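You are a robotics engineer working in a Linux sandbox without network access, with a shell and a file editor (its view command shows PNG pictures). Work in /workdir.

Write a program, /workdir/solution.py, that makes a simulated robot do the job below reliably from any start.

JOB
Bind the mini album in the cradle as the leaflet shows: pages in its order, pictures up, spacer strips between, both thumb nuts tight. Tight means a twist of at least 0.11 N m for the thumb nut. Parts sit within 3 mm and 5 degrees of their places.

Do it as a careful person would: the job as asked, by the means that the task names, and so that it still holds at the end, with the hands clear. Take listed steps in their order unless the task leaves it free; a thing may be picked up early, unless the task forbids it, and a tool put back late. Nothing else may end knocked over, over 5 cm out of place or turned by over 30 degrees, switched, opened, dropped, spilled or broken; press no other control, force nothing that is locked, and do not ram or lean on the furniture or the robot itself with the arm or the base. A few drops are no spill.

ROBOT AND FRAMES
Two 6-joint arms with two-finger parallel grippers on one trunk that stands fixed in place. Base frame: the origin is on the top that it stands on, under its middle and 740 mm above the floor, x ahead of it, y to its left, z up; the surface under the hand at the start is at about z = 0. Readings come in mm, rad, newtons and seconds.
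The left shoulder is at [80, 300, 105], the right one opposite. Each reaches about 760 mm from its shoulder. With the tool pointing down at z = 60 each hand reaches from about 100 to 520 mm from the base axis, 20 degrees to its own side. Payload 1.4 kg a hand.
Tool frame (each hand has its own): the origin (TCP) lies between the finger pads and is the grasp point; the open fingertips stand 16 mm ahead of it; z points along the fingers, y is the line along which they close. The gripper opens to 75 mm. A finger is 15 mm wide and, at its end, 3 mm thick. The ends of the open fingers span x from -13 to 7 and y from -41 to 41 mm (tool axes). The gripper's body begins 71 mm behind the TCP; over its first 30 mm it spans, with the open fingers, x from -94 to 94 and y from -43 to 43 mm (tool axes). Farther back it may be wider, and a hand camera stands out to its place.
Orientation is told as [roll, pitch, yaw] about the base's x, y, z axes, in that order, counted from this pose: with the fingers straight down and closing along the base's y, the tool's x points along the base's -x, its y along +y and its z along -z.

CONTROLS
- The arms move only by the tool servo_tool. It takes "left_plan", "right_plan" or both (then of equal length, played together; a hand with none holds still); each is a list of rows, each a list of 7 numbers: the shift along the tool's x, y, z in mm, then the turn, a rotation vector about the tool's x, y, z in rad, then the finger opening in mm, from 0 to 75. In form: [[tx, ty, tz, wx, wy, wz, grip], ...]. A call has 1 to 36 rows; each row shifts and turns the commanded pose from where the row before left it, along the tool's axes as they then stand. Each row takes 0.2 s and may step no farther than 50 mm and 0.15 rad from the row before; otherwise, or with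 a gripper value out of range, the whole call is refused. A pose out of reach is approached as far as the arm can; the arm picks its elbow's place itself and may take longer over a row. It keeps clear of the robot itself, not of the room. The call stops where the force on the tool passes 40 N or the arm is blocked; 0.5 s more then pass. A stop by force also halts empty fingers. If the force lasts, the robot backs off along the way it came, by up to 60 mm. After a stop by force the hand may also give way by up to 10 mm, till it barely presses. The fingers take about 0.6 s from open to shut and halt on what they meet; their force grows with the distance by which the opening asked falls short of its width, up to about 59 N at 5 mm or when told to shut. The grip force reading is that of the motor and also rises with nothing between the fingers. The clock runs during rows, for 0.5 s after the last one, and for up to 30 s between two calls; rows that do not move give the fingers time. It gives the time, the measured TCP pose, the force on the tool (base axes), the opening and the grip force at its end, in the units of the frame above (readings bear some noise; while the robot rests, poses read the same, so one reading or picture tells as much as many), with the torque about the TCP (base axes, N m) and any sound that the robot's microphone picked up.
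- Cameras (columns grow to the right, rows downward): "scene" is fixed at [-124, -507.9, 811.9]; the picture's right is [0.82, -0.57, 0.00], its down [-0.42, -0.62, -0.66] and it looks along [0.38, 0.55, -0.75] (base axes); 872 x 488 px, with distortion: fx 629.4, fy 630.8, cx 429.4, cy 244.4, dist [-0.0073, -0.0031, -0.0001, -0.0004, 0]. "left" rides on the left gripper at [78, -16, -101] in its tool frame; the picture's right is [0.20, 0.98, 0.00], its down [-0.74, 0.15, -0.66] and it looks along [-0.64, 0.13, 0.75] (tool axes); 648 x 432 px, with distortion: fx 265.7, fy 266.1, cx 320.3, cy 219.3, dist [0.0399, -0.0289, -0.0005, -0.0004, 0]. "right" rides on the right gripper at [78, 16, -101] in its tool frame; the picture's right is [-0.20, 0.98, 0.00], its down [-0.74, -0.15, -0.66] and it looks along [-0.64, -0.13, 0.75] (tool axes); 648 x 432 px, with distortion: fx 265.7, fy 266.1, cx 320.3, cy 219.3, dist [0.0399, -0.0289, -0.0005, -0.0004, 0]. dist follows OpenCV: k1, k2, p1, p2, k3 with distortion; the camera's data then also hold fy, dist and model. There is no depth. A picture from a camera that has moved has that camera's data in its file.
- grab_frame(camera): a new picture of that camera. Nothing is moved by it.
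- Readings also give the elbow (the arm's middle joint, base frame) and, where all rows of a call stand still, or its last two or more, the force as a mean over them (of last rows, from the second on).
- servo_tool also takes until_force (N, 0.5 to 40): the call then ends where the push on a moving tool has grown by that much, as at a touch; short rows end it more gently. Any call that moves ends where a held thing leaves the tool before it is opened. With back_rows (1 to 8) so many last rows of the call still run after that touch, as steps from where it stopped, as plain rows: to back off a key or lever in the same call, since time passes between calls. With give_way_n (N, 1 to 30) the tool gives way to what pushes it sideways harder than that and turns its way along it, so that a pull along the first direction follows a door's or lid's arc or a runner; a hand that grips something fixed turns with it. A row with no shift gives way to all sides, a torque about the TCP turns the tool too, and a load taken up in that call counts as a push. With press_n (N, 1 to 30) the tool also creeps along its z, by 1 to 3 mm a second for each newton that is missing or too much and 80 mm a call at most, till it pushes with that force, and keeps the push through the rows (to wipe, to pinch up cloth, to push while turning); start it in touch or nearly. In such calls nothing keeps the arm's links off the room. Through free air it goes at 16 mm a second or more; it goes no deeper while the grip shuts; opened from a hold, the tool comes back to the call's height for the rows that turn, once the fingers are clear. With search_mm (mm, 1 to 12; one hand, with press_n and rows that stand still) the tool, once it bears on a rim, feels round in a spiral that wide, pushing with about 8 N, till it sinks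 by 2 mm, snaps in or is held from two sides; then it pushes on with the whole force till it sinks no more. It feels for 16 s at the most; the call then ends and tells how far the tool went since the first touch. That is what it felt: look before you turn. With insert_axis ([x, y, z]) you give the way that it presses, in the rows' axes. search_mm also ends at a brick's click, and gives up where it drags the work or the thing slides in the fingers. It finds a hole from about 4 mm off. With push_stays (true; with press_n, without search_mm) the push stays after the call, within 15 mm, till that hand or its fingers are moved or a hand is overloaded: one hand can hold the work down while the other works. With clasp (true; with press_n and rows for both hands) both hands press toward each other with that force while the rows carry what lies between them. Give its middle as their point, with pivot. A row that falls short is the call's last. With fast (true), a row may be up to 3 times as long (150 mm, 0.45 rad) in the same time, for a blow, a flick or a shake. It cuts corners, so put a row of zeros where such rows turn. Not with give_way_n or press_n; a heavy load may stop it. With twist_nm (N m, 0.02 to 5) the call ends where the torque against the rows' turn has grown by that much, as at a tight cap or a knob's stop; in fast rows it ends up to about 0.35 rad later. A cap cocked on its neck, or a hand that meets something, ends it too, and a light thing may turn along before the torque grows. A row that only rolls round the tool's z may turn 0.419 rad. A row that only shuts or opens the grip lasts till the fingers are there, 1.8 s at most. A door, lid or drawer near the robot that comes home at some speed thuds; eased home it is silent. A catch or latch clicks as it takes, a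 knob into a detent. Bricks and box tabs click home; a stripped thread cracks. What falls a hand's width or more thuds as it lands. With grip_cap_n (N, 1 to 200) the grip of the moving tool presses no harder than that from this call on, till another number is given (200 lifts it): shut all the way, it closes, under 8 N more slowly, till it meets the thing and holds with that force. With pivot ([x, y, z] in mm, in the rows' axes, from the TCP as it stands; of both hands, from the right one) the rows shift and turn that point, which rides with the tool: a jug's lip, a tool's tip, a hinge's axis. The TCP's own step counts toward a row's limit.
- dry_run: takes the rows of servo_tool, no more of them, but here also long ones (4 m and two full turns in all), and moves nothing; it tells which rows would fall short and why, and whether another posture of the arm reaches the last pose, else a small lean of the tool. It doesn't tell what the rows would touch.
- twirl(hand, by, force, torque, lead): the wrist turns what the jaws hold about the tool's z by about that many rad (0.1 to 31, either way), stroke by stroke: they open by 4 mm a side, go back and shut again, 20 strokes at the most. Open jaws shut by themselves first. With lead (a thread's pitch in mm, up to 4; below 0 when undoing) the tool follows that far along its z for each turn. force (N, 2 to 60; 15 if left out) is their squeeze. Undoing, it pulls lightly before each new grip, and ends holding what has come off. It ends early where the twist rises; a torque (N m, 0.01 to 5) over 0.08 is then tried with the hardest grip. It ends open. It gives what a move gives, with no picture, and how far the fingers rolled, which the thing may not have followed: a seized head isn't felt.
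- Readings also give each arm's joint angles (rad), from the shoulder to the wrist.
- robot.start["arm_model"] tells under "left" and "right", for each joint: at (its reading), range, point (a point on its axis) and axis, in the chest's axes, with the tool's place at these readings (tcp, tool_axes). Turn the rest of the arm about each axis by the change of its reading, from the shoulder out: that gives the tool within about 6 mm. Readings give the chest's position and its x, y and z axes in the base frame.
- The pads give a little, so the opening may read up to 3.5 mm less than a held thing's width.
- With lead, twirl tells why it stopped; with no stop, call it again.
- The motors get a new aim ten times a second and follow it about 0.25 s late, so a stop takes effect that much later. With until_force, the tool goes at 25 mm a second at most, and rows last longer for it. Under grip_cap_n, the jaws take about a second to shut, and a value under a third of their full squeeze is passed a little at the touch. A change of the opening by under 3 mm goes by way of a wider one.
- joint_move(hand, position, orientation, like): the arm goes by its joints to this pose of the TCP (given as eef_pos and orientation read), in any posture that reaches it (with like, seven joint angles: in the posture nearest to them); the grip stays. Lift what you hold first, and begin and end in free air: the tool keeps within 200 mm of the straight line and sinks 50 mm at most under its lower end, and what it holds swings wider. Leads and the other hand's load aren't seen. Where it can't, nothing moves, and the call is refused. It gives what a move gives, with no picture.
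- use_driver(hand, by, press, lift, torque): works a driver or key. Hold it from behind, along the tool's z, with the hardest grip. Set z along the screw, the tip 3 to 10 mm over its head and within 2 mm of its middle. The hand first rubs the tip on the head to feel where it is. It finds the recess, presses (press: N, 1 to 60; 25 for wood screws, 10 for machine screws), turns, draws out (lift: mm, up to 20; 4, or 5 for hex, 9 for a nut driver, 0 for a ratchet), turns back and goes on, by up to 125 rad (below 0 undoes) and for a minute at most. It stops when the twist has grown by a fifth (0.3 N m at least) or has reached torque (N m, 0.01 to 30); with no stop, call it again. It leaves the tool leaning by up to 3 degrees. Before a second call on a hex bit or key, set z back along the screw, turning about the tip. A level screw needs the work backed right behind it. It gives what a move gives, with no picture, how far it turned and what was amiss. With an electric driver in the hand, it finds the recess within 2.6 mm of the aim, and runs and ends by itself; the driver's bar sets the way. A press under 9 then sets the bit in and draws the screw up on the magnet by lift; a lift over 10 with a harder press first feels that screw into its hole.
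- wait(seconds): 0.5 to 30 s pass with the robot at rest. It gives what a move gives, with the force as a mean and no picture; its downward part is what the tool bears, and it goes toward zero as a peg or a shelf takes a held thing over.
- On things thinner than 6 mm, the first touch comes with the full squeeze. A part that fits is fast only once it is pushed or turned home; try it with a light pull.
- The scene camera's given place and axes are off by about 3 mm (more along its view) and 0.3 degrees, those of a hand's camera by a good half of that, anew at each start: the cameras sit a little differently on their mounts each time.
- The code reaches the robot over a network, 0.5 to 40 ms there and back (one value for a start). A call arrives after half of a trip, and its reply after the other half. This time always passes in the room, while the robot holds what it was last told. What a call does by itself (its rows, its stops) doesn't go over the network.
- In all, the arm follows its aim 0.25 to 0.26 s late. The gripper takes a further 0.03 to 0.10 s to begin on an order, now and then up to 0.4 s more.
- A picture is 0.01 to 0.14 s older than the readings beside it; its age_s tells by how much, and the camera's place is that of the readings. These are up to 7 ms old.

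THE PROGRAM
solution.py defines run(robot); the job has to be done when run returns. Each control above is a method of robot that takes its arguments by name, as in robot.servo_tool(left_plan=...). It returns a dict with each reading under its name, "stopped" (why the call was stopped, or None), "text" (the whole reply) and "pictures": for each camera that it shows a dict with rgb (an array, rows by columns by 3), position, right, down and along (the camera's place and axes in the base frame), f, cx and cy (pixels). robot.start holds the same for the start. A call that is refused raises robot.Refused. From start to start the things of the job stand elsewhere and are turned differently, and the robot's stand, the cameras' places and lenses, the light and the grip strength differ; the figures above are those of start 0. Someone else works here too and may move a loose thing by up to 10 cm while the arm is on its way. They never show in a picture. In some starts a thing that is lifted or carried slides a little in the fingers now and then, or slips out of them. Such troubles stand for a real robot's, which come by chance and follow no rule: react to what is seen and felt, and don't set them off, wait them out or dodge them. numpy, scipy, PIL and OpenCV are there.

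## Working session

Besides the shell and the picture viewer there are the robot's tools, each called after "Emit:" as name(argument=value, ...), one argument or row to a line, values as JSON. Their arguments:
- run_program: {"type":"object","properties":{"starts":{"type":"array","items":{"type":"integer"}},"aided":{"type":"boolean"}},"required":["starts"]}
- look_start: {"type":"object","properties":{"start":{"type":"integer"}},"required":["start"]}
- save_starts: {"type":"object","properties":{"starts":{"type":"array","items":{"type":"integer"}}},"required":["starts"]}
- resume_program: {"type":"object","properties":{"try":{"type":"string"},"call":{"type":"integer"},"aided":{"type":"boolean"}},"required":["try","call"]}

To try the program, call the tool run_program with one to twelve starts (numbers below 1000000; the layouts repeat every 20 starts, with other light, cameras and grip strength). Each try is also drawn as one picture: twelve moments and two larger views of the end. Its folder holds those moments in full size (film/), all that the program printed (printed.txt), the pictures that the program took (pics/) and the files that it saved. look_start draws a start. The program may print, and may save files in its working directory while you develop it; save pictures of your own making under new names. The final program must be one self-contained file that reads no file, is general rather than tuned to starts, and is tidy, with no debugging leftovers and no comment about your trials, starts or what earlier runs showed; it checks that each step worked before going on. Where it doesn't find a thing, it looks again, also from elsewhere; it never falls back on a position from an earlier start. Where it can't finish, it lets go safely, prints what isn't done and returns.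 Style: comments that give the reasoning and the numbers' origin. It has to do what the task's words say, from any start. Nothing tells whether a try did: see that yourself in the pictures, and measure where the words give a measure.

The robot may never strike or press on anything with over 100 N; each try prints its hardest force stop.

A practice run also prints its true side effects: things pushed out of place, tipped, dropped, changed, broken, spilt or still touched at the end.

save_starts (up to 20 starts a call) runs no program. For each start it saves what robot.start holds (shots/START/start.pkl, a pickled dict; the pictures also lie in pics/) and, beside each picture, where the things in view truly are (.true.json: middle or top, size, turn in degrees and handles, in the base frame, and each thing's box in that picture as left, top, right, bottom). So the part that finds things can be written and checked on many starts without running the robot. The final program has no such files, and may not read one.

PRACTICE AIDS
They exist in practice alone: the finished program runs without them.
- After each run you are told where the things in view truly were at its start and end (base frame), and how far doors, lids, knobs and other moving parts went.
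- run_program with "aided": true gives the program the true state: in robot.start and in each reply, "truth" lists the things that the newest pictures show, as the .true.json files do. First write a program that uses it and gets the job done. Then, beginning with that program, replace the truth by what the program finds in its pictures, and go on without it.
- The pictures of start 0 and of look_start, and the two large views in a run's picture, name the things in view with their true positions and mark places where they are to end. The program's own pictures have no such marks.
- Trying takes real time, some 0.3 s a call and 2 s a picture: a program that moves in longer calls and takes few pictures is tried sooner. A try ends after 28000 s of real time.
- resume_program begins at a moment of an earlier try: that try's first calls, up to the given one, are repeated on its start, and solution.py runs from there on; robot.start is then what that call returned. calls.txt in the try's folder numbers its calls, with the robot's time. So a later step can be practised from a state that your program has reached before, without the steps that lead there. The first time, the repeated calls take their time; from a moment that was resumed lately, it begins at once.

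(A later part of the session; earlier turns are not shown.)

Emit:
run_program(
  starts=[227,225],
  aided=true,
)

```text
start 227: the program ran to its end; ended at 759 s after 638 calls; force stops 0; side effects: none; picture: runs/067_start227/film.png
truly, at the start (base frame, mm): binding cradle middle [280.0, 20.0, 23.0], turned -90.0 degrees; post cover middle [275.0, -295.0, 42.0], turned -90.0 degrees; spacer strip middle [232.0, -145.0, 22.0], turned -89.0 degrees; album page middle [385.0, 181.0, 23.0], turned -87.0 degrees; spacer strip middle [286.0, -145.0, 22.0], turned -92.0 degrees; album page middle [275.0, 331.0, 23.0], turned -89.0 degrees; spacer strip middle [340.0, -145.0, 22.0], turned -90.0 degrees; album page middle [385.0, 331.0, 23.0], turned -91.0 degrees; spacer strip middle [394.0, -145.0, 22.0], turned -88.0 degrees; album page middle [275.0, 181.0, 23.0], turned -93.0 degrees; spacer strip middle [448.0, -145.0, 22.0], turned -91.0 degrees; patterned cover middle [385.0, -295.0, 22.0], turned -92.0 degrees; thumb nut middle [410.0, 55.0, 14.0], turned 90.0 degrees; thumb nut middle [423.0, -20.0, 14.0], turned 135.0 degrees; drying rest middle [330.0, -295.0, 14.0], turned -90.0 degrees; drying rest middle [330.0, 335.0, 14.0], turned -90.0 degrees
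truly, at the end (base frame, mm): binding cradle middle [280.0, 20.0, 23.0], turned -90.0 degrees; post cover middle [280.0, 20.0, 54.0], turned -90.0 degrees; spacer strip middle [299.0, 19.0, 50.0], turned -91.0 degrees; album page middle [280.0, 15.0, 42.0], turned -90.0 degrees; spacer strip middle [299.0, 19.0, 37.0], turned -90.0 degrees; album page middle [280.0, 15.0, 48.0], turned -91.0 degrees; spacer strip middle [299.0, 19.0, 56.0], turned 89.0 degrees; album page middle [280.0, 15.0, 55.0], turned -91.0 degrees; spacer strip middle [298.0, 19.0, 43.0], turned -90.0 degrees; album page middle [279.0, 15.0, 61.0], turned -91.0 degrees; spacer strip middle [299.0, 19.0, 63.0], turned 89.0 degrees; patterned cover middle [279.0, 19.0, 66.0], turned -91.0 degrees; thumb nut middle [299.0, 55.0, 74.0], turned 79.0 degrees; thumb nut middle [298.0, -15.0, 74.0], turned 162.0 degrees; drying rest middle [330.0, 335.0, 14.0], turned -90.0 degrees; drying rest middle [330.0, -295.0, 14.0], turned -90.0 degrees
The album is bound and both nuts are tight.

start 225: the program ran to its end; ended at 756 s after 670 calls; force stops 0; side effects: none; picture: runs/067_start225/film.png
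truly, at the start (base frame, mm): binding cradle middle [280.0, 70.0, 23.0], turned -90.0 degrees; post cover middle [275.0, -245.0, 42.0], turned -90.0 degrees; spacer strip middle [232.0, -95.0, 22.0], turned -89.0 degrees; album page middle [385.0, 231.0, 23.0], turned -87.0 degrees; spacer strip middle [286.0, -95.0, 22.0], turned -92.0 degrees; album page middle [275.0, 381.0, 23.0], turned -89.0 degrees; spacer strip middle [340.0, -95.0, 22.0], turned -90.0 degrees; album page middle [385.0, 381.0, 23.0], turned -91.0 degrees; spacer strip middle [394.0, -95.0, 22.0], turned -88.0 degrees; album page middle [275.0, 231.0, 23.0], turned -93.0 degrees; spacer strip middle [448.0, -95.0, 22.0], turned -91.0 degrees; patterned cover middle [385.0, -245.0, 22.0], turned -92.0 degrees; thumb nut middle [410.0, 105.0, 14.0], turned 90.0 degrees; thumb nut middle [410.0, 35.0, 14.0], turned 90.0 degrees; drying rest middle [330.0, 235.0, 14.0], turned -90.0 degrees; drying rest middle [330.0, -245.0, 14.0], turned -90.0 degrees
truly, at the end (base frame, mm): binding cradle middle [280.0, 70.0, 23.0], turned -90.0 degrees; post cover middle [280.0, 70.0, 54.0], turned -90.0 degrees; album page middle [280.0, 66.0, 42.0], turned -91.0 degrees; album page middle [280.0, 65.0, 48.0], turned -91.0 degrees; album page middle [280.0, 66.0, 55.0], turned -90.0 degrees; album page middle [280.0, 65.0, 61.0], turned -91.0 degrees; patterned cover middle [279.0, 70.0, 66.0], turned -91.0 degrees; thumb nut middle [299.0, 35.0, 73.0], turned 52.0 degrees; thumb nut middle [299.0, 105.0, 73.0], turned 56.0 degrees; drying rest middle [330.0, 385.0, 14.0], turned -90.0 degrees; drying rest middle [330.0, -245.0, 14.0], turned -90.0 degrees; drying rest middle [330.0, 235.0, 14.0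], turned -90.0 degrees; drying rest middle [340.0, -95.0, 14.0], turned -90.0 degrees; napkin middle [258.0, -682.0, 23.0], its own corners [[278.0, -654.0, 2.0], [309.0, -723.0, 20.0], [333.0, -735.0, 47.0], [165.0, -749.0, 0.0]], 27% lying open; project board middle [340.0, 70.0, 4.0], turned -90.0 degrees; napkin middle [43.0, -669.0, 21.0], its own corners [[53.0, -625.0, 0.0], [96.0, -715.0, 7.0], [-23.0, -782.0, 0.0], [-70.0, -616.0, 0.0]], 35% lying open
The album is bound and both nuts are tight.
```

```bash
cd /workdir; cp dev/keep/final_066.py solution.py; python dev/margins.py 067; grep " album " runs/067_start227/notes.txt | grep -v "PLAN\|option" | cut -c1-150; echo; grep "guide\|STOP\|PLAN\|TROUBLE" runs/067_start225/notes.txt | cut -c1-130 | head -90
```

```text
album                    n=   24 med 0.91 p5 0.81 low 0.78@067/227#28 0.81@067/227#77 0.82@067/227#51 0.84@067/225#56 0.85@067/225#221
cradle                   n=    2 med 0.97 p5 0.95 low 0.95@067/227#15 0.99@067/225#15
held page                n=   57 med 0.94 p5 0.89 low 0.87@067/225#72 0.88@067/225#108 0.89@067/225#102 0.89@067/225#77 0.90@067/225#107
held patterned cover     n=   17 med 0.91 p5 0.88 low 0.87@067/225#160 0.88@067/227#147 0.88@067/227#149 0.89@067/225#156 0.89@067/225#163
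held post cover          n=   15 med 0.86 p5 0.80 low 0.79@067/227#17 0.80@067/227#21 0.81@067/227#19 0.83@067/227#16 0.83@067/227#20
held spacer strip        n=   76 med 0.98 p5 0.88 low 0.84@067/225#62 0.87@067/227#138 0.87@067/227#80 0.88@067/225#27 0.88@067/225#32
held thumb nut           n=   21 med 0.82 p5 0.75 low 0.69@067/225#176 0.75@067/225#224 0.79@067/225#174 0.79@067/225#175 0.80@067/227#205
lying page               n=   24 med 0.97 p5 0.93 low 0.88@067/225#71 0.93@067/225#101 0.93@067/227#64 0.94@067/227#85 0.95@067/225#70
lying patterned cover    n=    7 med 0.93 p5 0.91 low 0.91@067/227#143 0.92@067/225#154 0.92@067/227#142 0.93@067/225#152 0.93@067/225#153
lying post cover         n=    6 med 0.90 p5 0.82 low 0.81@067/227#13 0.86@067/227#12 0.88@067/225#11 0.91@067/227#11 0.94@067/225#12
lying spacer strip       n=   34 med 0.99 p5 0.94 low 0.93@067/225#115 0.93@067/225#135 0.94@067/225#111 0.96@067/225#112 0.96@067/225#82
lying thumb nut          n=   19 med 0.85 p5 0.77 low 0.75@067/227#154 0.77@067/225#170 0.77@067/225#171 0.78@067/227#155 0.79@067/225#172
nut                      n=  165 med 0.89 p5 0.81 low 0.75@067/227#216 0.79@067/227#235 0.80@067/225#257 0.80@067/227#214 0.80@067/227#217
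search cradle            n=    2 med 0.93 p5 0.92 low 0.92@067/227#8 0.93@067/225#8
search page              n=    8 med 0.97 p5 0.96 low 0.96@067/225#8 0.96@067/227#8 0.97@067/225#8 0.97@067/227#8 0.98@067/225#8
search patterned cover   n=    2 med 0.92 p5 0.90 low 0.90@067/225#8 0.94@067/227#8
search post cover        n=    2 med 0.88 p5 0.86 low 0.86@067/225#8 0.89@067/227#8
search spacer strip      n=   10 med 0.98 p5 0.97 low 0.97@067/225#8 0.98@067/225#8 0.98@067/227#8 0.98@067/227#8 0.98@067/227#8
search thumb nut         n=    4 med 0.96 p5 0.95 low 0.95@067/227#8 0.96@067/225#8 0.97@067/225#8 0.97@067/227#8
seated                   n=   23 med 0.93 p5 0.84 low 0.82@067/227#23 0.84@067/227#82 0.85@067/225#68 0.85@067/225#98 0.88@067/225#167
#28 c63 83s album True 0.78 207 0.75 101 [-0.47 0.13 -0. 0.03 -0.02 0.05] [-0.17 0.27]
#39 c90 111s album True 0.96 110 0.91 112 [ 1. -0.41 -0. -0.01 0. 0.02] [-0.18 0.5 ]
#51 c119 141s album True 0.82 125 0.76 83 [-0.09 0.31 -0. 0.01 0. -0.14] [ 0.09 -0.18]
#66 c154 174s album True 0.92 110 0.84 100 [ 0.23 -0.24 -0. -0.02 0. -0.02] [0.17 0.73]
#77 c181 201s album True 0.81 122 0.76 63 [-0.08 0.11 -0. 0.01 -0. -0.06] [-0.21 0.17]
#87 c206 229s album True 0.91 111 0.86 80 [ 0.27 -0.21 -0.01 -0. -0. 0.24] [-0.77 0.14]
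#98 c233 261s album True 0.89 119 0.86 49 [-0.23 0.12 -0. 0. 0. -0.14] [-0.39 0.24]
#108 c258 286s album True 0.92 110 0.88 64 [ 0.4 -0.05 -0.01 -0. -0. 0.08] [-0.78 0.15]
#129 c305 331s album True 0.91 112 0.91 33 [-0.66 -0.15 0. -0. 0.01 0.04] [0.4 0.25]
#146 c347 370s album True 0.93 107 0.54 41 [ 0.91 0.37 -0. 0. -0. -0.08] [-0.25 -0.01]
#157 c374 398s album True 0.96 145 0.63 27 [-0.42 -0.57 -0. -0. 0. -0.14] [-0.09 0.44]
#202 c495 569s album True 0.88 154 0.81 58 [-0.74 0.57 0. -0. -0. -0.29] [0.12 0.52]

#10 c22 43s PLAN post cover right 0.03 [ 0.99 -0. -0.12] [ 272.38 -243.65 20.03] -90.22 12.00
#16 c35 62s guide 3.31 [15.49 15.21] False
#17 c37 63s guide 2.14 [10.43 10.13] False
#18 c39 64s guide 0.78 [9.85 9.19] False
#19 c41 65s guide 0.36 [8.77 8.37] False
#20 c43 66s guide 0.17 [0.15 0.74] False
#21 c48 70s PLAN spacer strip right 0.06 [ 0.97 -0. -0.25] [446.09 -94.17 20.02] -91.27 12.00
#28 c63 85s guide 1.82 [53.52 53.56] False
#29 c65 87s guide 1.51 [47.84 47.91] False
#30 c67 88s guide 1.53 [46.45 46.66] False
#31 c69 90s guide 0.55 [45.55 45.8 ] False
#32 c71 91s guide 0.16 [39.6 39.82] False
#39 c89 105s PLAN red page left 0.01 [-1. 0. 0.] [384.68 236.08 20.12] -87.31 12.00
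#45 c102 120s guide 1.38 [51.72 51.55] False
#46 c104 122s guide 1.16 [46.34 46.04] False
#47 c106 123s guide 0.53 [45.75 45.37] False
#48 c108 124s guide 0.32 [39.61 39.2 ] False
#51 c118 136s PLAN spacer strip right 0.05 [ 0.97 -0. -0.25] [392.13 -93.98 20. ] -88.27 12.00
#57 c131 150s guide 1.55 [53.4 53.44] False
#58 c133 151s guide 1.47 [46.56 46.98] False
#59 c135 153s guide 1.10 [46.35 46.76] False
#60 c137 154s guide 0.74 [46.27 46.58] False
#61 c139 156s guide 0.43 [45.18 45.61] False
#62 c141 157s guide 1.51 [35.59 36.26] False
#68 c157 170s PLAN green page left 0.01 [-1. 0. 0.] [275.65 386.53 20.03] -89.40 12.00
#74 c170 186s guide 1.02 [53.09 53.1 ] False
#75 c172 188s guide 0.88 [46.99 46.9 ] False
#76 c174 189s guide 0.57 [46.79 46.74] False
#77 c176 190s guide 0.83 [39.39 39.15] False
#80 c186 201s PLAN spacer strip right 0.05 [ 0.97 -0. -0.25] [338.07 -93.69 20. ] -90.36 12.00
#86 c199 216s guide 1.20 [52.66 52.91] False
#87 c201 217s guide 0.93 [48.07 48.19] False
#88 c203 218s guide 0.91 [46.02 46.46] False
#89 c205 220s guide 1.00 [48.48 48.72] False
#90 c207 221s guide 0.25 [44.97 45.38] False
#91 c209 222s guide 0.51 [37.48 38.19] False
#98 c227 235s PLAN yellow page left 0.01 [-1. 0. 0.] [385.55 385.93 20.12] -91.27 12.00
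#104 c240 252s guide 1.86 [51.99 51.83] False
#105 c242 253s guide 1.86 [46.09 45.79] False
#106 c244 254s guide 0.64 [47.67 47.46] False
#107 c246 256s guide 0.54 [47.85 47.7 ] False
#108 c248 257s guide 0.70 [38.65 38.35] False
#110 c255 261s PLAN spacer strip left 0.03 [-1. 0. 0.] [283.99 -93.41 20. ] -92.25 12.00
#118 c272 276s guide 1.11 [54.48 54.23] False
#119 c274 277s guide 0.86 [46.13 45.89] False
#120 c276 279s guide 0.41 [46.73 46.52] False
#121 c278 280s guide 0.68 [39.89 39.62] False
#123 c285 284s PLAN blue page left 0.01 [-1. 0. 0.] [274.81 236.58 20.02] -93.27 12.00
#129 c298 298s guide 0.68 [52.99 53.1 ] False
#130 c300 299s guide 0.78 [46.62 46.57] False
#131 c302 301s guide 0.41 [47.22 47.34] False
#132 c304 302s guide 0.17 [38.97 38.9 ] False
#134 c311 307s PLAN spacer strip left 0.02 [-1. 0. 0.] [229.99 -93.14 19.97] -89.30 12.00
#140 c324 319s guide 2.31 [52.72 52.72] False
#141 c326 321s guide 0.67 [47.32 47.31] False
#142 c328 322s guide 0.75 [44.95 44.78] False
#143 c330 324s guide 0.68 [45.67 45.51] False
#144 c332 325s guide 0.67 [46.58 46.33] False
#145 c334 327s guide 0.81 [46.07 45.78] False
#146 c336 328s guide 1.35 [48.96 48.47] False
#147 c338 330s guide 1.43 [45.31 44.63] False
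#148 c340 331s guide 0.31 [47.6 47.16] False
#149 c342 332s guide 0.05 [40.89 40.42] False
#151 c350 342s PLAN patterned cover right 0.04 [ 0.99 -0. -0.12] [ 382.18 -243.93 20. ] -92.35 12.00
#157 c363 359s guide 1.66 [54.57 54.23] False
#158 c365 360s guide 1.43 [47.14 47. ] False
#159 c367 362s guide 0.73 [45.93 45.96] False
#160 c369 363s guide 0.83 [46.59 46.54] False
#161 c371 364s guide 1.26 [45.75 45.89] False
#162 c373 366s guide 1.17 [49.6 49.49] False
#163 c375 367s guide 1.03 [46.39 46.56] False
#164 c377 369s guide 0.97 [45.61 45.76] False
#165 c379 370s guide 0.49 [47.69 47.71] False
#166 c381 372s guide 0.42 [39.31 39.59] False
#167 c387 380s PLAN thumb nut left 0.01 [-1. 0. 0.] [408.8 35.68 7.85] -37.14 12.00
#175 c404 396s guide 1.35 [56.21] False
#176 c406 398s guide 0.37 [50.43] False
#177 c408 399s guide 0.40 [42.9] False
#211 c502 545s STOP servo_tool stopped in row 4 (left hand): the torque grew by the amount asked; the commanded pose is now the me
#214 c510 550s STOP servo_tool stopped in row 4 (left hand): the torque grew by the amount asked; the commanded pose is now the me
#215 c515 554s PLAN thumb nut left 0.02 [-1. 0. 0.] [409.02 105.83 7.89] -29.08 12.00
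#222 c530 570s guide 2.30 [57.55] False
#223 c532 571s guide 0.29 [50.9] False
#224 c534 572s guide 0.57 [42.81] False
#257 c626 717s STOP servo_tool stopped in row 5 (left hand): the torque grew by the amount asked; the commanded pose is now the me
#262 c638 724s STOP servo_tool stopped in row 4 (left hand): the torque grew by the amount asked; the commanded pose is now the me
#268 c654 742s STOP servo_tool stopped in row 3 (left hand): the torque grew by the amount asked; the commanded pose is now the me
#271 c662 747s STOP servo_tool stopped in row 4 (left hand): the torque grew by the amount asked; the commanded pose is now the me
```

```bash
cd /workdir; cat src/50_arm.py | sed -n '/^class Arm/,$p' | sed -n '1,260p'; cat runs/066_start227/pics/338_left.json; sed -n '300,312p' runs/066_start227/calls.txt
```

```text
class Arm:
    """One arm with its gripper and camera. All poses are true ones, not those that it reads."""

    def __init__(self, robot, name):
        self.robot, self.name = robot, name
        self.side = 1 if name == "left" else -1
        self.chain = Chain(robot.start, name)
        self.true = TrueChain(self.chain)
        self.reading = robot.start
        self.command = self.read_pose()  # the rows of servo_tool go on from the last commanded pose
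        self.grip = WIDE_OPEN
        self.mat = None
        self.told_mount = inverse(self.command) @ View(robot.start["pictures"][name]).told
        self.mount = self.told_mount
        self.finger_views, self.sightings = [], []
        self.load = self.in_hand = None  # what it holds, and that thing's pose in the tool's frame
        self.load_share = 1.0            # how well the load's edges fitted in the last picture
        self.taken_from = None           # where the load lay

    def read(self, what):
        return np.array(self.reading[f"{self.name}_{what}"], float)

    def read_pose(self):
        rotation = Rotation.from_euler("xyz", self.read("orientation")).as_matrix()
        return frame(rotation, self.read("eef_pos")) @ FINGERS_DOWN

    @property
    def joints(self):
        """The angles read in steps of 0.1 degrees, or 0.7 mm at the tool; the tool's pose reads finer."""
        joints = self.read("joint angles")[Chain.TURNING]
        pose, slope = self.chain.pose(joints)
        return joints + np.linalg.solve(slope, difference(pose, self.read_pose())).clip(-0.01, 0.01)

    @property
    def pose(self):
        return self.true.pose(self.joints)

    @property
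    def opening(self):
        return float(self.read("opening"))

    @property
    def presses(self):
        """Whether something holds the tool up."""
        return self.read("contact_force")[2] > TOUCH

    def spans(self, thing):
        """Whether the shut fingers stand as far apart as the thing is wide; the pads give by up to 3.5 mm."""
        return thing.width - 4.5 < self.opening < thing.width + 1.5

    def bearing(self, pose):
        """The direction in which a place lies from the arm's foot."""
        return np.arctan2(*(pose[:3, 3] - self.chain.points[0])[1::-1])

    def distance(self, pose):
        return np.linalg.norm((pose[:3, 3] - self.chain.points[0])[:2])

    def nearest(self, goal):
        """The pose that the tool would reach when sent to the goal."""
        return self.true.pose(self.true.posture(goal, self.joints))

    def strain(self, goal):
        """0 for a pose well within reach, AT_LIMIT where a joint is at its end, then plus the rad that it misses by.

        A nearly straight elbow counts as well, for small moves then turn the joints far.
        """
        joints = self.true.posture(goal, self.joints)
        error = difference(goal, self.true.pose(joints))
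        margin = np.minimum(joints - self.chain.low, self.chain.high - joints).min()
        return (np.linalg.norm(error[3:]) + np.linalg.norm(error[:3]) / 100
                + max(0, AT_LIMIT - margin) + 0.15 * max(0, 0.9 - joints[2]))

    def meets_itself(self, *goals):
        """Close to the arm's foot, the gripper's wide body may meet it."""
        poses = [self.command, *self.route(goals, 40)[::-3][::-1]]
        rows = [[*(difference(a, b).reshape(2, 3) @ a[:3, :3]).ravel(), self.grip] for a, b in zip(poses, poses[1:])]
        return "robot's body" in self.robot.dry_run(**{self.name + "_plan": np.array(rows).tolist()})["text"]

    # -- moving --

    def route(self, goals, pace):
        """Poses as the arm reads them, pace mm apart, that lead along straight lines through the goals."""
        path, joints = [], self.joints
        for goal in goals:
            end = self.true.posture(goal, joints)
            a, b = self.true.pose(joints)[:3, 3], self.true.pose(end)[:3, 3]
            swing = np.linalg.norm(self.true.model(joints)[1][3:] @ (end - joints))
            count = int(np.ceil(max(np.linalg.norm(b - a) / pace, swing / 0.11, 1)))
            for part in np.arange(1, count + 1) / count:
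                between = np.clip(joints + part * (end - joints), self.chain.low, self.chain.high)
                between = self.true.solve(frame(self.true.pose(between)[:3, :3], a + part * (b - a)), between)
                path.append(self.chain.pose(between)[0])
            joints = end
        return path

    def go(self, *goals, pace=35.0, **options):
        """Move through the goals, pace mm a row. Tells whether nothing stopped it."""
        path = self.route(goals, pace)
        lag = difference(self.chain.pose(self.joints)[0], self.command)
        shares = np.linspace(1, 0, len(path) + 1)[1:]
        done = self.play([moved(pose, lag * share) for pose, share in zip(path, shares)], **options)
        if done and not self.presses:
            # The tool comes to rest about 1 mm off its command. Half of that is new with each move and
            # half lasts (sag, friction), so the next moves allow for a running mean of it.
            self.command = moved(self.command, 0.4 * difference(self.command, self.read_pose()))
        return done

    def play(self, poses, **options):
        """Send poses, as the arm reads them, in rows of 50 mm and 0.15 rad at most (fast ones 0.45 rad)."""
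        rows, most_turn = [], 0.44 if options.get("fast") else 0.145
        for pose in poses:
            change = difference(self.command, pose)
            count = int(max(np.linalg.norm(change[:3]) / 48, np.linalg.norm(change[3:]) / most_turn)) + 1
            for left in range(count, 0, -1):
                change = difference(self.command, pose).reshape(2, 3) @ self.command[:3, :3] / left
                step, swing = change[0].round(1), change[1].round(4)  # the robot rounds them so
                rows.append([*step, *swing, self.grip])
                self.command = self.command @ frame(turn(swing), step)
        for first in range(0, len(rows), 36):
            plan = np.array(rows[first:first + 36]).tolist()
            self.reading = self.robot.servo_tool(**{self.name + "_plan": plan}, **options)
            if self.reading["stopped"]:
                break
        astray = difference(self.command, self.read_pose())
        if self.reading["stopped"] or np.linalg.norm(astray[:3]) > 8 or np.linalg.norm(astray[3:]) > 0.06:
            self.command = self.read_pose()  # as the robot does after a stop, or a row that fell short
        return not self.reading["stopped"] and np.linalg.norm(astray[:3]) < 20

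    def swivel(self, start, axis, angle, pace, **options):
        """From the pose `start`, turn about the vertical through a point, pace rad a row.

        The TCP lies beside the last joint's axis, so the whole arm takes part, and its errors would
        lead a plain roll some millimetres astray.
        """
        path, joints = [], self.joints
        for part in np.linspace(0, angle, int(abs(angle) / pace) + 2)[1:]:
            joints = self.true.solve(level(*axis, part) @ shift(*-axis) @ start, joints)
            path.append(self.chain.pose(joints)[0])
        self.play(path, **options)

    def set_grip(self, opening, **options):
        self.grip = float(np.clip(opening, 0, WIDE_OPEN))
        self.play([self.command], **options)

    # -- seeing --

    def finger_frames(self, opening):
        """For each finger, how to take points from its table into the tool's frame."""
        sides = {finger: finger * self.side for finger in (-1, 1)}
        return {finger: frame(np.diag([1, y, 1]), (0, y * opening / 2, 0)) for finger, y in sides.items()}

    def calibrate_mount(self, view):
        """The camera sits some 6 mm off its told place at most; the open fingers in its pictures show where.

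        A fit finds its way from some 4 mm off, so it is begun from all round.
        """
        view = copy(view)
        view.pose = self.told_mount
        self.finger_views.append(view)
        frames = self.finger_frames(WIDE_OPEN)
        rows = np.vstack([segment(*carry(frames[finger], (a, b)), frames[finger][:3, :3] @ out, 1)
                          for finger, a, b, out in FINGER_LINES])
        results = [fit(lambda eye: rows, self.finger_views, shift(*start), (3, 3, 3, 0.002, 0.002, 0.002),
                       reaches=(7, 5, 3, 2, 2)) for start in product((-4, 0, 4), repeat=3)]
        self.mount = inverse(max(results, key=lambda result: result.share).pose) @ self.told_mount

    def free_pixels(self, view):
        """The mask of what the gripper leaves in view."""
        reach = max(45, self.opening / 2 + 27)
        hulls = [carry(place, hull) for place in self.finger_frames(self.opening).values() for hull in FINGER_HULLS]
        hulls.append([(x, y * reach, z) for x, z in ((10, -60), (-75, -60), (10, -90), (-75, -110)) for y in (-1, 1)])
        free = np.ones(view.rgb.shape[:2], np.uint8)
        for hull in hulls:
            local = carry(inverse(self.mount), hull)
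            uv = local[:, :2] / local[:, 2:] * view.focal + view.centre
            cv2.fillConvexPoly(free, cv2.convexHull(np.round(uv).astype(np.int32)), 0)
        return cv2.erode(free, np.ones((7, 7), np.uint8))

    def mask_in(self, scene):
        """Mark what the arm hides from the scene camera; its links are up to 120 mm thick, its gripper 190."""
        pose = self.read_pose()
        corners = np.array([self.chain.points[0] * (1, 1, 0), self.chain.points[1], self.read("elbow"),
                            carry(pose, (0, 0, -210)), carry(pose, (0, 0, -70))])
        for a, b, radius in zip(corners, corners[1:], (60, 60, 60, 95)):
            for point in np.linspace(a, b, 10):
                size = radius * scene.focal[0] / np.linalg.norm(point - scene.eye)
                cv2.circle(scene.free, scene.pixels(point).astype(int).tolist(), int(size), 0, -1)

    def look(self):
        """A new picture. If view.sure, the grid in it has told where the camera and the tool are."""
        view = View(self.robot.grab_frame(camera=self.name)["pictures"][self.name])
        if self.opening > WIDE_OPEN - 0.5 and len(self.finger_views) < 5:
            self.calibrate_mount(view)
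        view.free = self.free_pixels(view)
        # Before anything is learnt, the place that the tool reads is the best guess.
        expected = self.pose if self.sightings else self.read_pose()
        doubt = self.true.doubt(self.joints) if self.sightings else 12.0

        def guess(rotation):
            axes = expected[:3, :3] if rotation is None else rotation @ self.mount[:3, :3].T
            return frame(axes, expected[:3, 3]) @ self.mount

        camera = locate_camera(view, self.mat, guess, doubt)
        view.sure = camera is not None
        view.pose = camera if view.sure else guess(None)
        if view.sure:
            # Of several sightings in one posture only the newest counts.
            self.sightings = [old for old in self.sightings[-40:] if np.abs(old[0] - self.joints).max() > 0.15]
            self.sightings.append((self.joints, camera))
            self.true.learn([(joints, seen @ inverse(self.mount)) for joints, seen in self.sightings])
        return view
{"position": [199.2, 102.3, 206.5], "right": [0.9665, 0.2565, -0.0132], "down": [0.2056, -0.7422, 0.6379], "along": [0.1539, -0.6192, -0.77], "f": 265.7, "cx": 320.3, "cy": 219.3, "fy": 266.1, "dist": [0.0399, -0.0289, -0.0005, -0.0004, 0], "model": "radial", "age_s": 0.041}300 333.5 s servo_tool
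301 333.5 s grab_frame
302 334.8 s servo_tool
303 336.1 s servo_tool
304 336.1 s grab_frame
305 338.9 s servo_tool
306 338.9 s grab_frame
307 339.8 s servo_tool
308 343.4 s servo_tool
309 346.9 s servo_tool
310 346.9 s grab_frame
311 348.4 s servo_tool
312 348.4 s grab_frame
```

```bash
cd /workdir; cat src/30_mat.py src/20_view.py
```

```text
# ---------------------------------------------------------------------------
# The cutting mat. Its printed grid tells where a hand's camera truly is.
# ---------------------------------------------------------------------------

MAT_HALF = np.array([160.0, 390.0])  # the mat measures 320 x 780 x 8 mm
MAT_TOP = 8.0
GRID, BOLD_EVERY = 10.0, 5           # a line every 10 mm; bold ones run through the middle


def mat_edges(eye):
    return rectangle(-MAT_HALF[0], MAT_HALF[0], -MAT_HALF[1], MAT_HALF[1], 0, polarity=1)[::2]


def find_mat(scene, hands):
    """The mat's pose: a blue-grey rectangle on yellow wood.

    The arms may hide both its ends from the scene camera, but then their own cameras see them.
    """
    cell, blue = 5.0, 0.0
    for view in (scene, *hands):
        colours, seen, points = view.plan(shift(300, 0, MAT_TOP), 450, 750, cell)
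        ratio = np.log((colours[..., 2].clip(0) + 8) / (colours[..., 0].clip(0) + 8))
        # The mat is bluer than the wood by about 0.7, and the wood fills at least half of each view.
        blue = blue + (ratio - np.percentile(ratio[seen], 25) - 0.35).clip(-0.3, 0.3) * seen
    x, y = np.meshgrid(np.arange(-70, 71) * cell, np.arange(-92, 93) * cell, indexing="ij")
    best, guess = -np.inf, None
    for yaw in np.radians(np.arange(-20, 21, 2)):
        c, s = np.cos(yaw), np.sin(yaw)
        beyond = np.maximum(np.abs(c * x + s * y) - MAT_HALF[0], np.abs(c * y - s * x) - MAT_HALF[1])
        # Its whole face counts against a band round it: the wooden rests on it make outlines of their own.
        weights = np.where(beyond < 20, -np.sign(beyond), 0).astype(np.float32)
        score = cv2.filter2D(np.float32(blue), -1, weights, borderType=cv2.BORDER_CONSTANT)
        at = np.unravel_index(score.argmax(), score.shape)
        if score[at] > best:
            best, guess = score[at], level(*points[at], yaw)
    result = fit(mat_edges, [scene], guess, (10, 10, 0.01, 1e-5, 1e-5, 0.03), reaches=(12, 9, 6, 4, 3))
    return result.pose if result.share > 0.3 else None


def settle_mat(mat, view):
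    """The bold lines repeat every 50 mm; the mat's outline in a hand's picture tells which one is the middle."""
    def edges_met(pose):
        result = fit(mat_edges, [view], pose, (1, 1, 0.01, 1e-5, 1e-5, 1e-5), reaches=(3, 2))
        return result.share * result.count

    steps = np.array([0, -1, 1]) * GRID * BOLD_EVERY
    return max((mat @ shift(x, y) for x, y in product(steps, steps)), key=edges_met)


class GridLines:
    """The thin bright lines in a hand's picture, and the camera pose that puts them on the grid."""

    def __init__(self, view, guess):
        """guess: the camera's pose in the mat's frame, good to some 8 degrees."""
        self.focal = view.focal[0]
        self.grey = np.log(view.rgb.mean(2) + 8)
        uv, across = self.ridge_points(view.free)
        way = view.rays(uv) @ guess[:3, :3].T
        spot = guess[:3, 3] + way * (guess[2, 3] / np.maximum(-way[:, 2], 1e-6))[:, None]
        # Beyond 330 mm the lines run together.
        near = np.all(np.abs(spot[:, :2]) < MAT_HALF + 30, 1) & (np.linalg.norm(spot - guess[:3, 3], axis=1) < 330)
        self.uv, across = uv[near], across[near]
        if len(self.uv) >= 500:
            self.ray = view.rays(self.uv)
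            self.ray_across = view.rays(self.uv + across)
            self.ray_along = view.rays(self.uv + across[:, ::-1] * (-1, 1))

    def ridge_points(self, free):
        """Middles of bright lines, to a fraction of a pixel, and the directions across them."""
        gx, gy, xx, xy, yy = (ndimage.gaussian_filter(self.grey, 0.9, order=order)
                              for order in ((0, 1), (1, 0), (0, 2), (1, 1), (2, 0)))
        mean, spread = (xx + yy) / 2, np.hypot((xx - yy) / 2, xy)
        bend = spread - mean
        angle = 0.5 * np.arctan2(2 * xy, xx - yy) + np.pi / 2
        nx, ny = np.cos(angle), np.sin(angle)
        offset = (gx * nx + gy * ny) / np.maximum(bend, 1e-6)
        step = ndimage.gaussian_gradient_magnitude(self.grey, 2.0)  # large beside a thing's edge
        ridge = ((np.abs(offset) * np.maximum(np.abs(nx), np.abs(ny)) <= 0.5) & (bend > 0.012)
                 & (np.abs(mean + spread) < 0.5 * bend) & (step < 0.03) & (free > 0))
        v, u = np.nonzero(ridge)
        across = np.c_[nx[ridge], ny[ridge]]
        return np.c_[u, v] + offset[ridge][:, None] * across, across

    def straight_lines(self):
        """Hough transform: the normal, middle ray and point count of each line; each point's line."""
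        flat = self.ray[:, :2] * self.focal
        tangent = unit((self.ray_along - self.ray)[:, :2])
        angles, span = 540, 600
        normals = np.c_[np.cos(np.arange(angles) * np.pi / angles), np.sin(np.arange(angles) * np.pi / angles)]
        own = np.round(np.arctan2(tangent[:, 0], -tangent[:, 1]) / np.pi * angles).astype(int)
        tried = (own[:, None] + np.arange(-24, 25)) % angles  # a point's own direction is good to 8 degrees
        rho = np.round((normals[tried] * flat[:, None]).sum(2)).astype(int).clip(-span, span - 1) + span
        votes = np.bincount((tried * 2 * span + rho).ravel(), minlength=angles * 2 * span)
        votes = cv2.GaussianBlur(votes.reshape(angles, -1).astype(np.float32), (0, 0), 0.6)
        peaks = np.argwhere((votes == cv2.dilate(votes, np.ones((13, 5), np.uint8))) & (votes > 10))
        label, lines = np.full(len(flat), -1), []
        for angle, distance in sorted(peaks, key=lambda p: -votes[p[0], p[1]])[:150]:
            normal, distance = normals[angle], distance - span
            near = np.flatnonzero((label < 0) & (np.abs(flat @ normal - distance) < 4)
                                  & (np.abs(tangent @ normal) < 0.2))
            for tolerance in (1.2, 0.8, 0.6):
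                members = near[np.abs(flat[near] @ normal - distance) < tolerance]
                if len(members) < 18:
                    break
                middle = flat[members].mean(0)
                normal = np.linalg.eigh(np.cov((flat[members] - middle).T))[1][:, 0]
                distance = middle @ normal
            else:
                label[members] = len(lines)
                lines.append(np.r_[unit(np.r_[normal, -distance / self.focal]),
                                   unit(np.r_[middle, self.focal]), len(members)])
        return np.reshape(lines, (-1, 7)), label

    def rough_pose(self, guess):
        """The turn from the lines' vanishing points, then height and place from their spacing."""
        lines, label = self.straight_lines()
        if len(lines) < 6:
            return guess
        rotation, index = guess[:3, :3], np.arange(len(lines))
        for scale in (0.1, 0.07, 0.05, 0.03, 0.02, 0.015, 0.01, 0.007, 0.005, 0.005):
            normal, middle = lines[:, :3] @ rotation.T, lines[:, 3:6] @ rotation.T
            lever = np.sqrt(1 - middle[:, :2] ** 2)
            runs_along = np.abs(normal[:, :2] / lever).argmin(1)
            error = (normal[:, :2] / lever)[index, runs_along]
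            jacobian = np.cross(normal, np.eye(3)[runs_along]) / lever[index, runs_along][:, None]
            weight = lines[:, 6] / (1 + (error / scale) ** 2) ** 2
            rotation = turn(-np.linalg.solve((jacobian * weight[:, None]).T @ jacobian + 1e-3 * np.eye(3),
                                             jacobian.T @ (weight * error))) @ rotation
        way = self.ray @ rotation.T
        run = way[:, :2] / np.maximum(-way[:, 2:], 1e-3)
        weight = ((label >= 0) & (np.abs(error) < 0.015)[label]) / (1 + (run ** 2).sum(1))
        heights = guess[2, 3] + np.arange(-20, 20, 0.25)
        waves = []
        for axis in (0, 1):
            use = (runs_along[label] != axis) & (weight > 0)
            waves.append(np.exp(2j * np.pi / GRID * heights[:, None] * run[use, axis]) @ weight[use])
        best = np.abs(waves).sum(0).argmax()
        phase = -np.angle(np.array(waves)[:, best]) * GRID / (2 * np.pi)
        return frame(rotation, np.r_[guess[:2, 3] + wrap(phase - guess[:2, 3], GRID), heights[best]])

    def refine(self, pose):
        """Least squares on each point's distance from its grid line. Gives None if they do not agree."""
        index = np.arange(len(self.ray))
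        for scale in (2, 2, 1.5, 1, 1, 0.7, 0.5, 0.4, 0.4):
            ways = [ray @ pose[:3, :3].T for ray in (self.ray, self.ray_across, self.ray_along)]
            spot, beside, ahead = (way * (pose[2, 3] / np.maximum(-way[:, 2:], 1e-3)) for way in ways)
            run = np.abs(ahead - spot)[:, :2]
            axis = run.argmin(1)  # the coordinate that stays the same along the line
            pixel = np.abs(beside - spot)[index, axis] + 1e-3
            usable = (run.min(1) < 0.25 * run.max(1)) & (pixel < 1.8)
            place = spot[:, :2] + pose[:2, 3]
            usable &= np.all(np.abs(place) < MAT_HALF - 8, 1)
            error = wrap(place[index, axis], GRID) / pixel
            slope = np.eye(3)[axis]
            slope[:, 2] = spot[index, axis] / pose[2, 3]
            jacobian = np.c_[slope, np.cross(spot, slope)] / pixel[:, None]
            weight = usable / (1 + (error / scale) ** 2) ** 2
            pose = moved(pose, -np.linalg.solve((jacobian * weight[:, None]).T @ jacobian + 1e-3 * np.eye(6),
                                                jacobian.T @ (weight * error)))
        self.on_line = usable & (np.abs(error) < 0.6)
        self.axis, self.pixel = axis, pixel
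        self.line = np.round(place[index, axis] / GRID).astype(int)
        # By chance about one point in ten lies on a line; with the right pose, most of both families do.
        agree = all(np.sum(self.on_line & (axis == a)) > max(200, 0.45 * np.sum(usable & (axis == a))) for a in (0, 1))
        return pose if agree else None

    def bold_evidence(self):
        """For each axis: how much more ink the lines of each number modulo five hold than the others."""
        ink = ndimage.gaussian_filter(self.grey, 1.2) - ndimage.gaussian_filter(self.grey, 2.5)
        ink = ndimage.map_coordinates(ink, self.uv.T[::-1], order=1) * self.pixel
        table = np.zeros((2, BOLD_EVERY))
        for axis, number in np.ndindex(table.shape):
            use = self.on_line & (self.axis == axis) & (self.line % BOLD_EVERY == number)
            table[axis, number] = np.median(ink[use]) if use.sum() > 20 else np.nan
        return np.nan_to_num(table / np.nanmedian(table, axis=1, keepdims=True) - 1)


def locate_camera(view, mat, guess, doubt):
    """The camera's true pose, or None. doubt: how many mm the guessed place may be off.

    guess(rotation) gives the expected pose, given the camera's true rotation or None.
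    """
    start = inverse(mat) @ guess(None)
    lines = GridLines(view, start)
    if len(lines.uv) < 500:
        return None
    pose = lines.refine(start) if doubt < 3 else None
    if pose is None:
        pose = lines.refine(lines.rough_pose(start))
    if pose is None:
        return None
    # The grid repeats, so the place is known but for whole lines: weigh bold lines against the guess.
    expected = (inverse(mat) @ guess((mat @ pose)[:3, :3]))[:2, 3]
    for axis, evidence in enumerate(lines.bold_evidence()):
        steps = np.arange(-3, 4)
        miss = pose[axis, 3] - steps * GRID - expected[axis]
        odds = 15 * evidence[steps % BOLD_EVERY].clip(0, 0.5) - 0.5 * (miss / doubt) ** 2
        pose[axis, 3] -= GRID * steps[odds.argmax()]
    view.mat_colour = np.median(view.colours(lines.uv[lines.on_line][None] + (2.5, 2.5))[0], axis=0) + 3
    return mat @ pose
# ---------------------------------------------------------------------------
# Pictures
# ---------------------------------------------------------------------------

class View:
    """One picture with its lens and with the best known pose of its camera."""

    def __init__(self, picture):
        self.rgb = np.asarray(picture["rgb"], np.float32)
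        self.soft = cv2.GaussianBlur(self.rgb, (0, 0), 0.6)
        self.size = np.array(self.rgb.shape[1::-1])
        self.focal = np.array([picture["f"], picture.get("fy", picture["f"])], float)
        self.centre = np.array([picture["cx"], picture["cy"]], float)
        self.dist = np.array(picture.get("dist", np.zeros(5)), float)
        axes = np.array([picture["right"], picture["down"], picture["along"]], float).T
        self.told = frame(nearest_rotation(axes), picture["position"])
        self.pose = self.told.copy()
        self.free = np.ones(self.rgb.shape[:2], np.uint8)  # 0 where the robot hides the room
        self.mat_colour = None

    @property
    def eye(self):
        return self.pose[:3, 3]

    def pixels(self, points):
        """Where points appear; far outside the picture if the lens cannot see them."""
        local = (np.asarray(points, float) - self.eye) @ self.pose[:3, :3]
        depth = np.maximum(local[..., 2], 1e-3)
        x, y = local[..., 0] / depth, local[..., 1] / depth
        r2 = x * x + y * y
        k1, k2, p1, p2, k3 = self.dist
        gain = 1 + r2 * (k1 + r2 * (k2 + r2 * k3))
        uv = np.stack([x * gain + 2 * p1 * x * y + p2 * (r2 + 2 * x * x),
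                       y * gain + p1 * (r2 + 2 * y * y) + 2 * p2 * x * y], -1)
        # Beyond 55 degrees off the axis the lens polynomial folds back on itself.
        return np.where((r2 < 2.0)[..., None], uv * self.focal + self.centre, -1000.0)

    def rays(self, uv):
        """Lines of sight of pixels, in the camera's axes."""
        lens = np.array([[self.focal[0], 0, self.centre[0]], [0, self.focal[1], self.centre[1]], [0, 0, 1]])
        flat = cv2.undistortPointsIter(np.asarray(uv, float).reshape(-1, 1, 2), lens, self.dist,
                                       None, None, (3, 30, 1e-6)).reshape(-1, 2)
        return np.c_[flat, np.ones(len(flat))]

    def shows(self, uv, margin=0):
        inside = np.all((uv >= margin) & (uv <= self.size - 1 - margin), axis=-1)
        at = np.clip(np.round(uv).astype(int), 0, self.size - 1)
        return inside & (self.free[at[..., 1], at[..., 0]] > 0)

    def colours(self, uv):
        """Colours at a two-dimensional array of pixel places."""
        return cv2.remap(self.soft, uv.astype(np.float32), None, cv2.INTER_CUBIC,
                         borderMode=cv2.BORDER_REPLICATE)

    def plan(self, pose, half_x, half_y, cell):
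        """The picture laid onto a plane: colours and what is in view, indexed [x, y] of the pose."""
        x, y = (np.arange(-int(half / cell), int(half / cell) + 1) * cell for half in (half_x, half_y))
        local = np.stack([*np.meshgrid(x, y, indexing="ij"), np.zeros((len(x), len(y)))], -1)
        points = carry(pose, local)
        uv = self.pixels(points)
        return self.colours(uv), self.shows(uv, 2), points
```

```bash
cd /workdir; export PYTHONPATH=$PYTHONPATH:/workdir/dev; grep STATE runs/067_start227/notes.txt; sed -n '/^class Chain/,/^class Arm/p' src/50_arm.py | head -120; cat src/40_edges.py | sed -n '/^def fit(/,$p'
```

```text
#10 c20 38s STATE 20 post cover
#23 c51 72s STATE 51 spacer strip
#34 c77 94s STATE 77 red page
#46 c106 123s STATE 106 spacer strip
#61 c141 157s STATE 141 green page
#72 c168 185s STATE 168 spacer strip
#82 c193 211s STATE 193 yellow page
#93 c220 240s STATE 220 spacer strip
#103 c245 269s STATE 245 blue page
#123 c290 308s STATE 290 spacer strip
#140 c333 355s STATE 333 patterned cover
#150 c357 378s STATE 357 thumb nut
#195 c478 550s STATE 478 thumb nut
#244 c607 726s STATE 607 thumb nut
#254 c638 759s STATE 638 end
class Chain:
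    """An arm's joints and links, as robot.start tells them."""

    TURNING = [0, 1, 3, 4, 5, 6]  # the third of the seven joints is fixed

    def __init__(self, start, name):
        model = start["arm_model"][name]
        chest = frame(nearest_rotation(np.array(start["chest axes"]).T), start["chest position"])
        self.at = np.array(model["at"])[self.TURNING]
        self.low, self.high = (np.array(model["range"])[self.TURNING] + (0.02, -0.02)).T
        self.low[2] = 0.45  # with the elbow straighter than this, the arm is hard to steer
        self.points = carry(chest, model["point"])[self.TURNING]
        self.axes = unit(np.array(model["axis"])[self.TURNING] @ chest[:3, :3].T)
        self.tool = chest @ frame(nearest_rotation(np.array(model["tool_axes"]).T), model["tcp"])

    def pose(self, joints):
        """The tool's pose, and how it changes with each joint (6 x 6)."""
        pose, axes, points = np.eye(4), [], []
        for axis, point, angle in zip(self.axes, self.points, joints - self.at):
            axes.append(pose[:3, :3] @ axis)
            points.append(carry(pose, point))
            rotation = turn(axis * angle)
            pose = pose @ frame(rotation, point - rotation @ point)
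        pose = pose @ self.tool
        return pose, np.c_[np.cross(axes, pose[:3, 3] - points), axes].T


class TrueChain:
    """Where the tool truly is at given joint readings, learnt from the pictures of the mat.

    The unknowns: each joint's zero (6), the arm's foot's shift (3) and turn (3), and the sag of
    shoulder and elbow (2). Their usual values and spreads come from calibrating against the grid.
    """

    USUAL = np.r_[np.radians([0, 0.45, 0.3, 0, 0, 0]), 0, 0, 0, np.radians([0, -1.1, 0, 0.3, 0.3])]
    SPREAD = np.r_[np.radians([1, 1, 1, 5, 2, 3]), 20, 12, 6, np.radians([0.5, 0.6, 1, 0.3, 0.3])]
    SCATTER = np.array([0.6, 0.6, 0.6, 0.004, 0.004, 0.004])  # backlash that no model explains

    def __init__(self, chain):
        self.chain = chain
        self.errors = self.USUAL.copy()
        self.covariance = np.diag(self.SPREAD ** 2)
        self.rest = np.zeros(6)  # what the model left unexplained in the newest picture

    def model(self, joints):
        """The pose, and how it changes with the joints and with the unknowns."""
        levers = -self.chain.pose(joints)[1][2, 1:3] / 300
        joints = joints + self.errors[:6] + np.r_[0, self.errors[12:] * levers, 0, 0, 0]
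        pose, by_joint = self.chain.pose(joints)
        foot, rotation = self.chain.points[0], turn(self.errors[9:12])
        by_foot = np.eye(6)
        by_foot[:3, 3:] = np.cross(np.eye(3), pose[:3, 3] - foot).T
        pose = frame(rotation, foot - rotation @ foot + self.errors[6:9]) @ pose
        return pose, by_joint, np.c_[by_joint, by_foot, by_joint[:, 1:3] * levers]

    def pose(self, joints):
        return moved(self.model(joints)[0], self.rest)

    def doubt(self, joints):
        """By how many mm the predicted place may be off."""
        slope = self.model(joints)[2][:3]
        return 1 + np.sqrt(np.trace(slope @ self.covariance @ slope.T))

    def learn(self, sightings):
        """Fit the unknowns to pairs of joint readings and true poses, the newest last."""
        for _ in range(2 if len(sightings) > 8 else 4):
            normal_matrix = np.diag(1 / self.SPREAD ** 2)
            gradient = (self.USUAL - self.errors) / self.SPREAD ** 2
            for joints, seen in sightings:
                pose, _, slope = self.model(joints)
                slope = slope / self.SCATTER[:, None]
                normal_matrix += slope.T @ slope
                gradient += slope.T @ (difference(pose, seen) / self.SCATTER)
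            self.covariance = np.linalg.inv(normal_matrix)
            self.errors = self.errors + self.covariance @ gradient
        self.rest = difference(self.model(joints)[0], seen)

    def solve(self, goal, joints):
        """The readings near the given ones that put the tool there; at a joint's limit the turn gives way."""
        weight = np.array([1, 1, 1, 40, 40, 10])
        for _ in range(25):
            pose, slope, _ = self.model(joints)
            error = difference(moved(pose, self.rest), goal) * weight
            # The rows below the slope damp the step, which a nearly straight elbow would blow up.
            low, high = np.maximum(self.chain.low - joints, -0.25), np.minimum(self.chain.high - joints, 0.25)
            step = lsq_linear(np.vstack([slope * weight[:, None], 4 * np.eye(6)]), np.r_[error, np.zeros(6)],
                              (low, high), method="bvls").x
            joints = joints + step
            if np.abs(step).max() < 2e-4:
                break
        return joints

    def posture(self, goal, joints):
        """Like solve(), for a goal that may lie far off: first aim the shoulder and the wrist's roll."""
        joints, foot = joints.copy(), self.chain.points[0]
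        now, then = (np.arctan2(*(pose[:3, 3] - foot)[1::-1]) for pose in (self.pose(joints), goal))
        joints[0] += wrap(then - now) * np.sign(self.chain.axes[0, 2])
        pose, slope, _ = self.model(joints)
        roll = yaw_of(inverse(pose) @ goal) * np.sign(slope[3:, 5] @ pose[:3, 2])
        joints[5] = wrap(joints[5] + roll)
        return self.solve(goal, np.clip(joints, self.chain.low, self.chain.high))


class Arm:
def fit(edges, views, guess, leeway, boxes=(), reaches=(6, 4, 3, 2, 2)):
    """Move a thing from the guess until its edges, edges(eye), lie on those of the pictures.

    leeway: how far the guess may be off along and about the thing's own axes (6 numbers).
    """
    pose, leeway = guess.copy(), np.asarray(leeway, float)
    share = count = 0
    for reach in reaches:
        matches = []
        for view in views:
            rows = edges(carry(inverse(pose), view.eye))
            rows = rows[~hidden(carry(pose, rows[:, :3]), view.eye, boxes)]
            match = find_edges(view, rows, pose, reach)
            if len(match[0]):
                matches.append((view, *match))
        if not matches:
            return Fit(pose, 0.0, 0)
        for scale in np.array([0.6, 0.4, 0.25]) * reach:
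            off = inverse(guess) @ pose
            normal_matrix = np.diag(1 / leeway ** 2)
            gradient = np.r_[off[:3, 3], turn_vector(off[:3, :3])] / leeway ** 2
            met = count = 0
            for view, rows, normal, found, steep in matches:
                points = carry(pose, rows[:, :3])
                uv = view.pixels(points)
                error = ((uv - found) * normal).sum(1)
                slope = np.stack([((view.pixels(points + 0.05 * axis) - uv) * normal).sum(1) / 0.05
                                  for axis in pose[:3, :3].T], 1).clip(-20, 20)
                jacobian = np.c_[slope, np.cross(rows[:, :3], slope)]
                # An edge of 8 grey levels a pixel is found about as well as any; neighbouring
                # samples share their errors, so each counts as good to only about a pixel.
                weight = rows[:, 10] * np.minimum(steep / 8, 1) ** 2 / (1 + (error / scale) ** 2) ** 2
                normal_matrix += (jacobian * weight[:, None]).T @ jacobian
                gradient += jacobian.T @ (weight * error)
                met += np.sum((np.abs(error) < 0.9) & (steep > 2.0))
                count += len(rows)
            step = -np.linalg.solve(normal_matrix, gradient)
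            pose = pose @ frame(turn(step[3:]), step[:3])
            share = met / count
    return Fit(pose, share, count)


def fit_about(pivot, edges, views, guess, leeway, boxes=()):
    """Like fit(), with the leeway reckoned at another point of the thing."""
    offset = np.r_[pivot, np.zeros(8)]
    result = fit(lambda eye: edges(eye + pivot) - offset, views, guess @ shift(*pivot), leeway, boxes)
    return result._replace(pose=result.pose @ inverse(shift(*pivot)))
```

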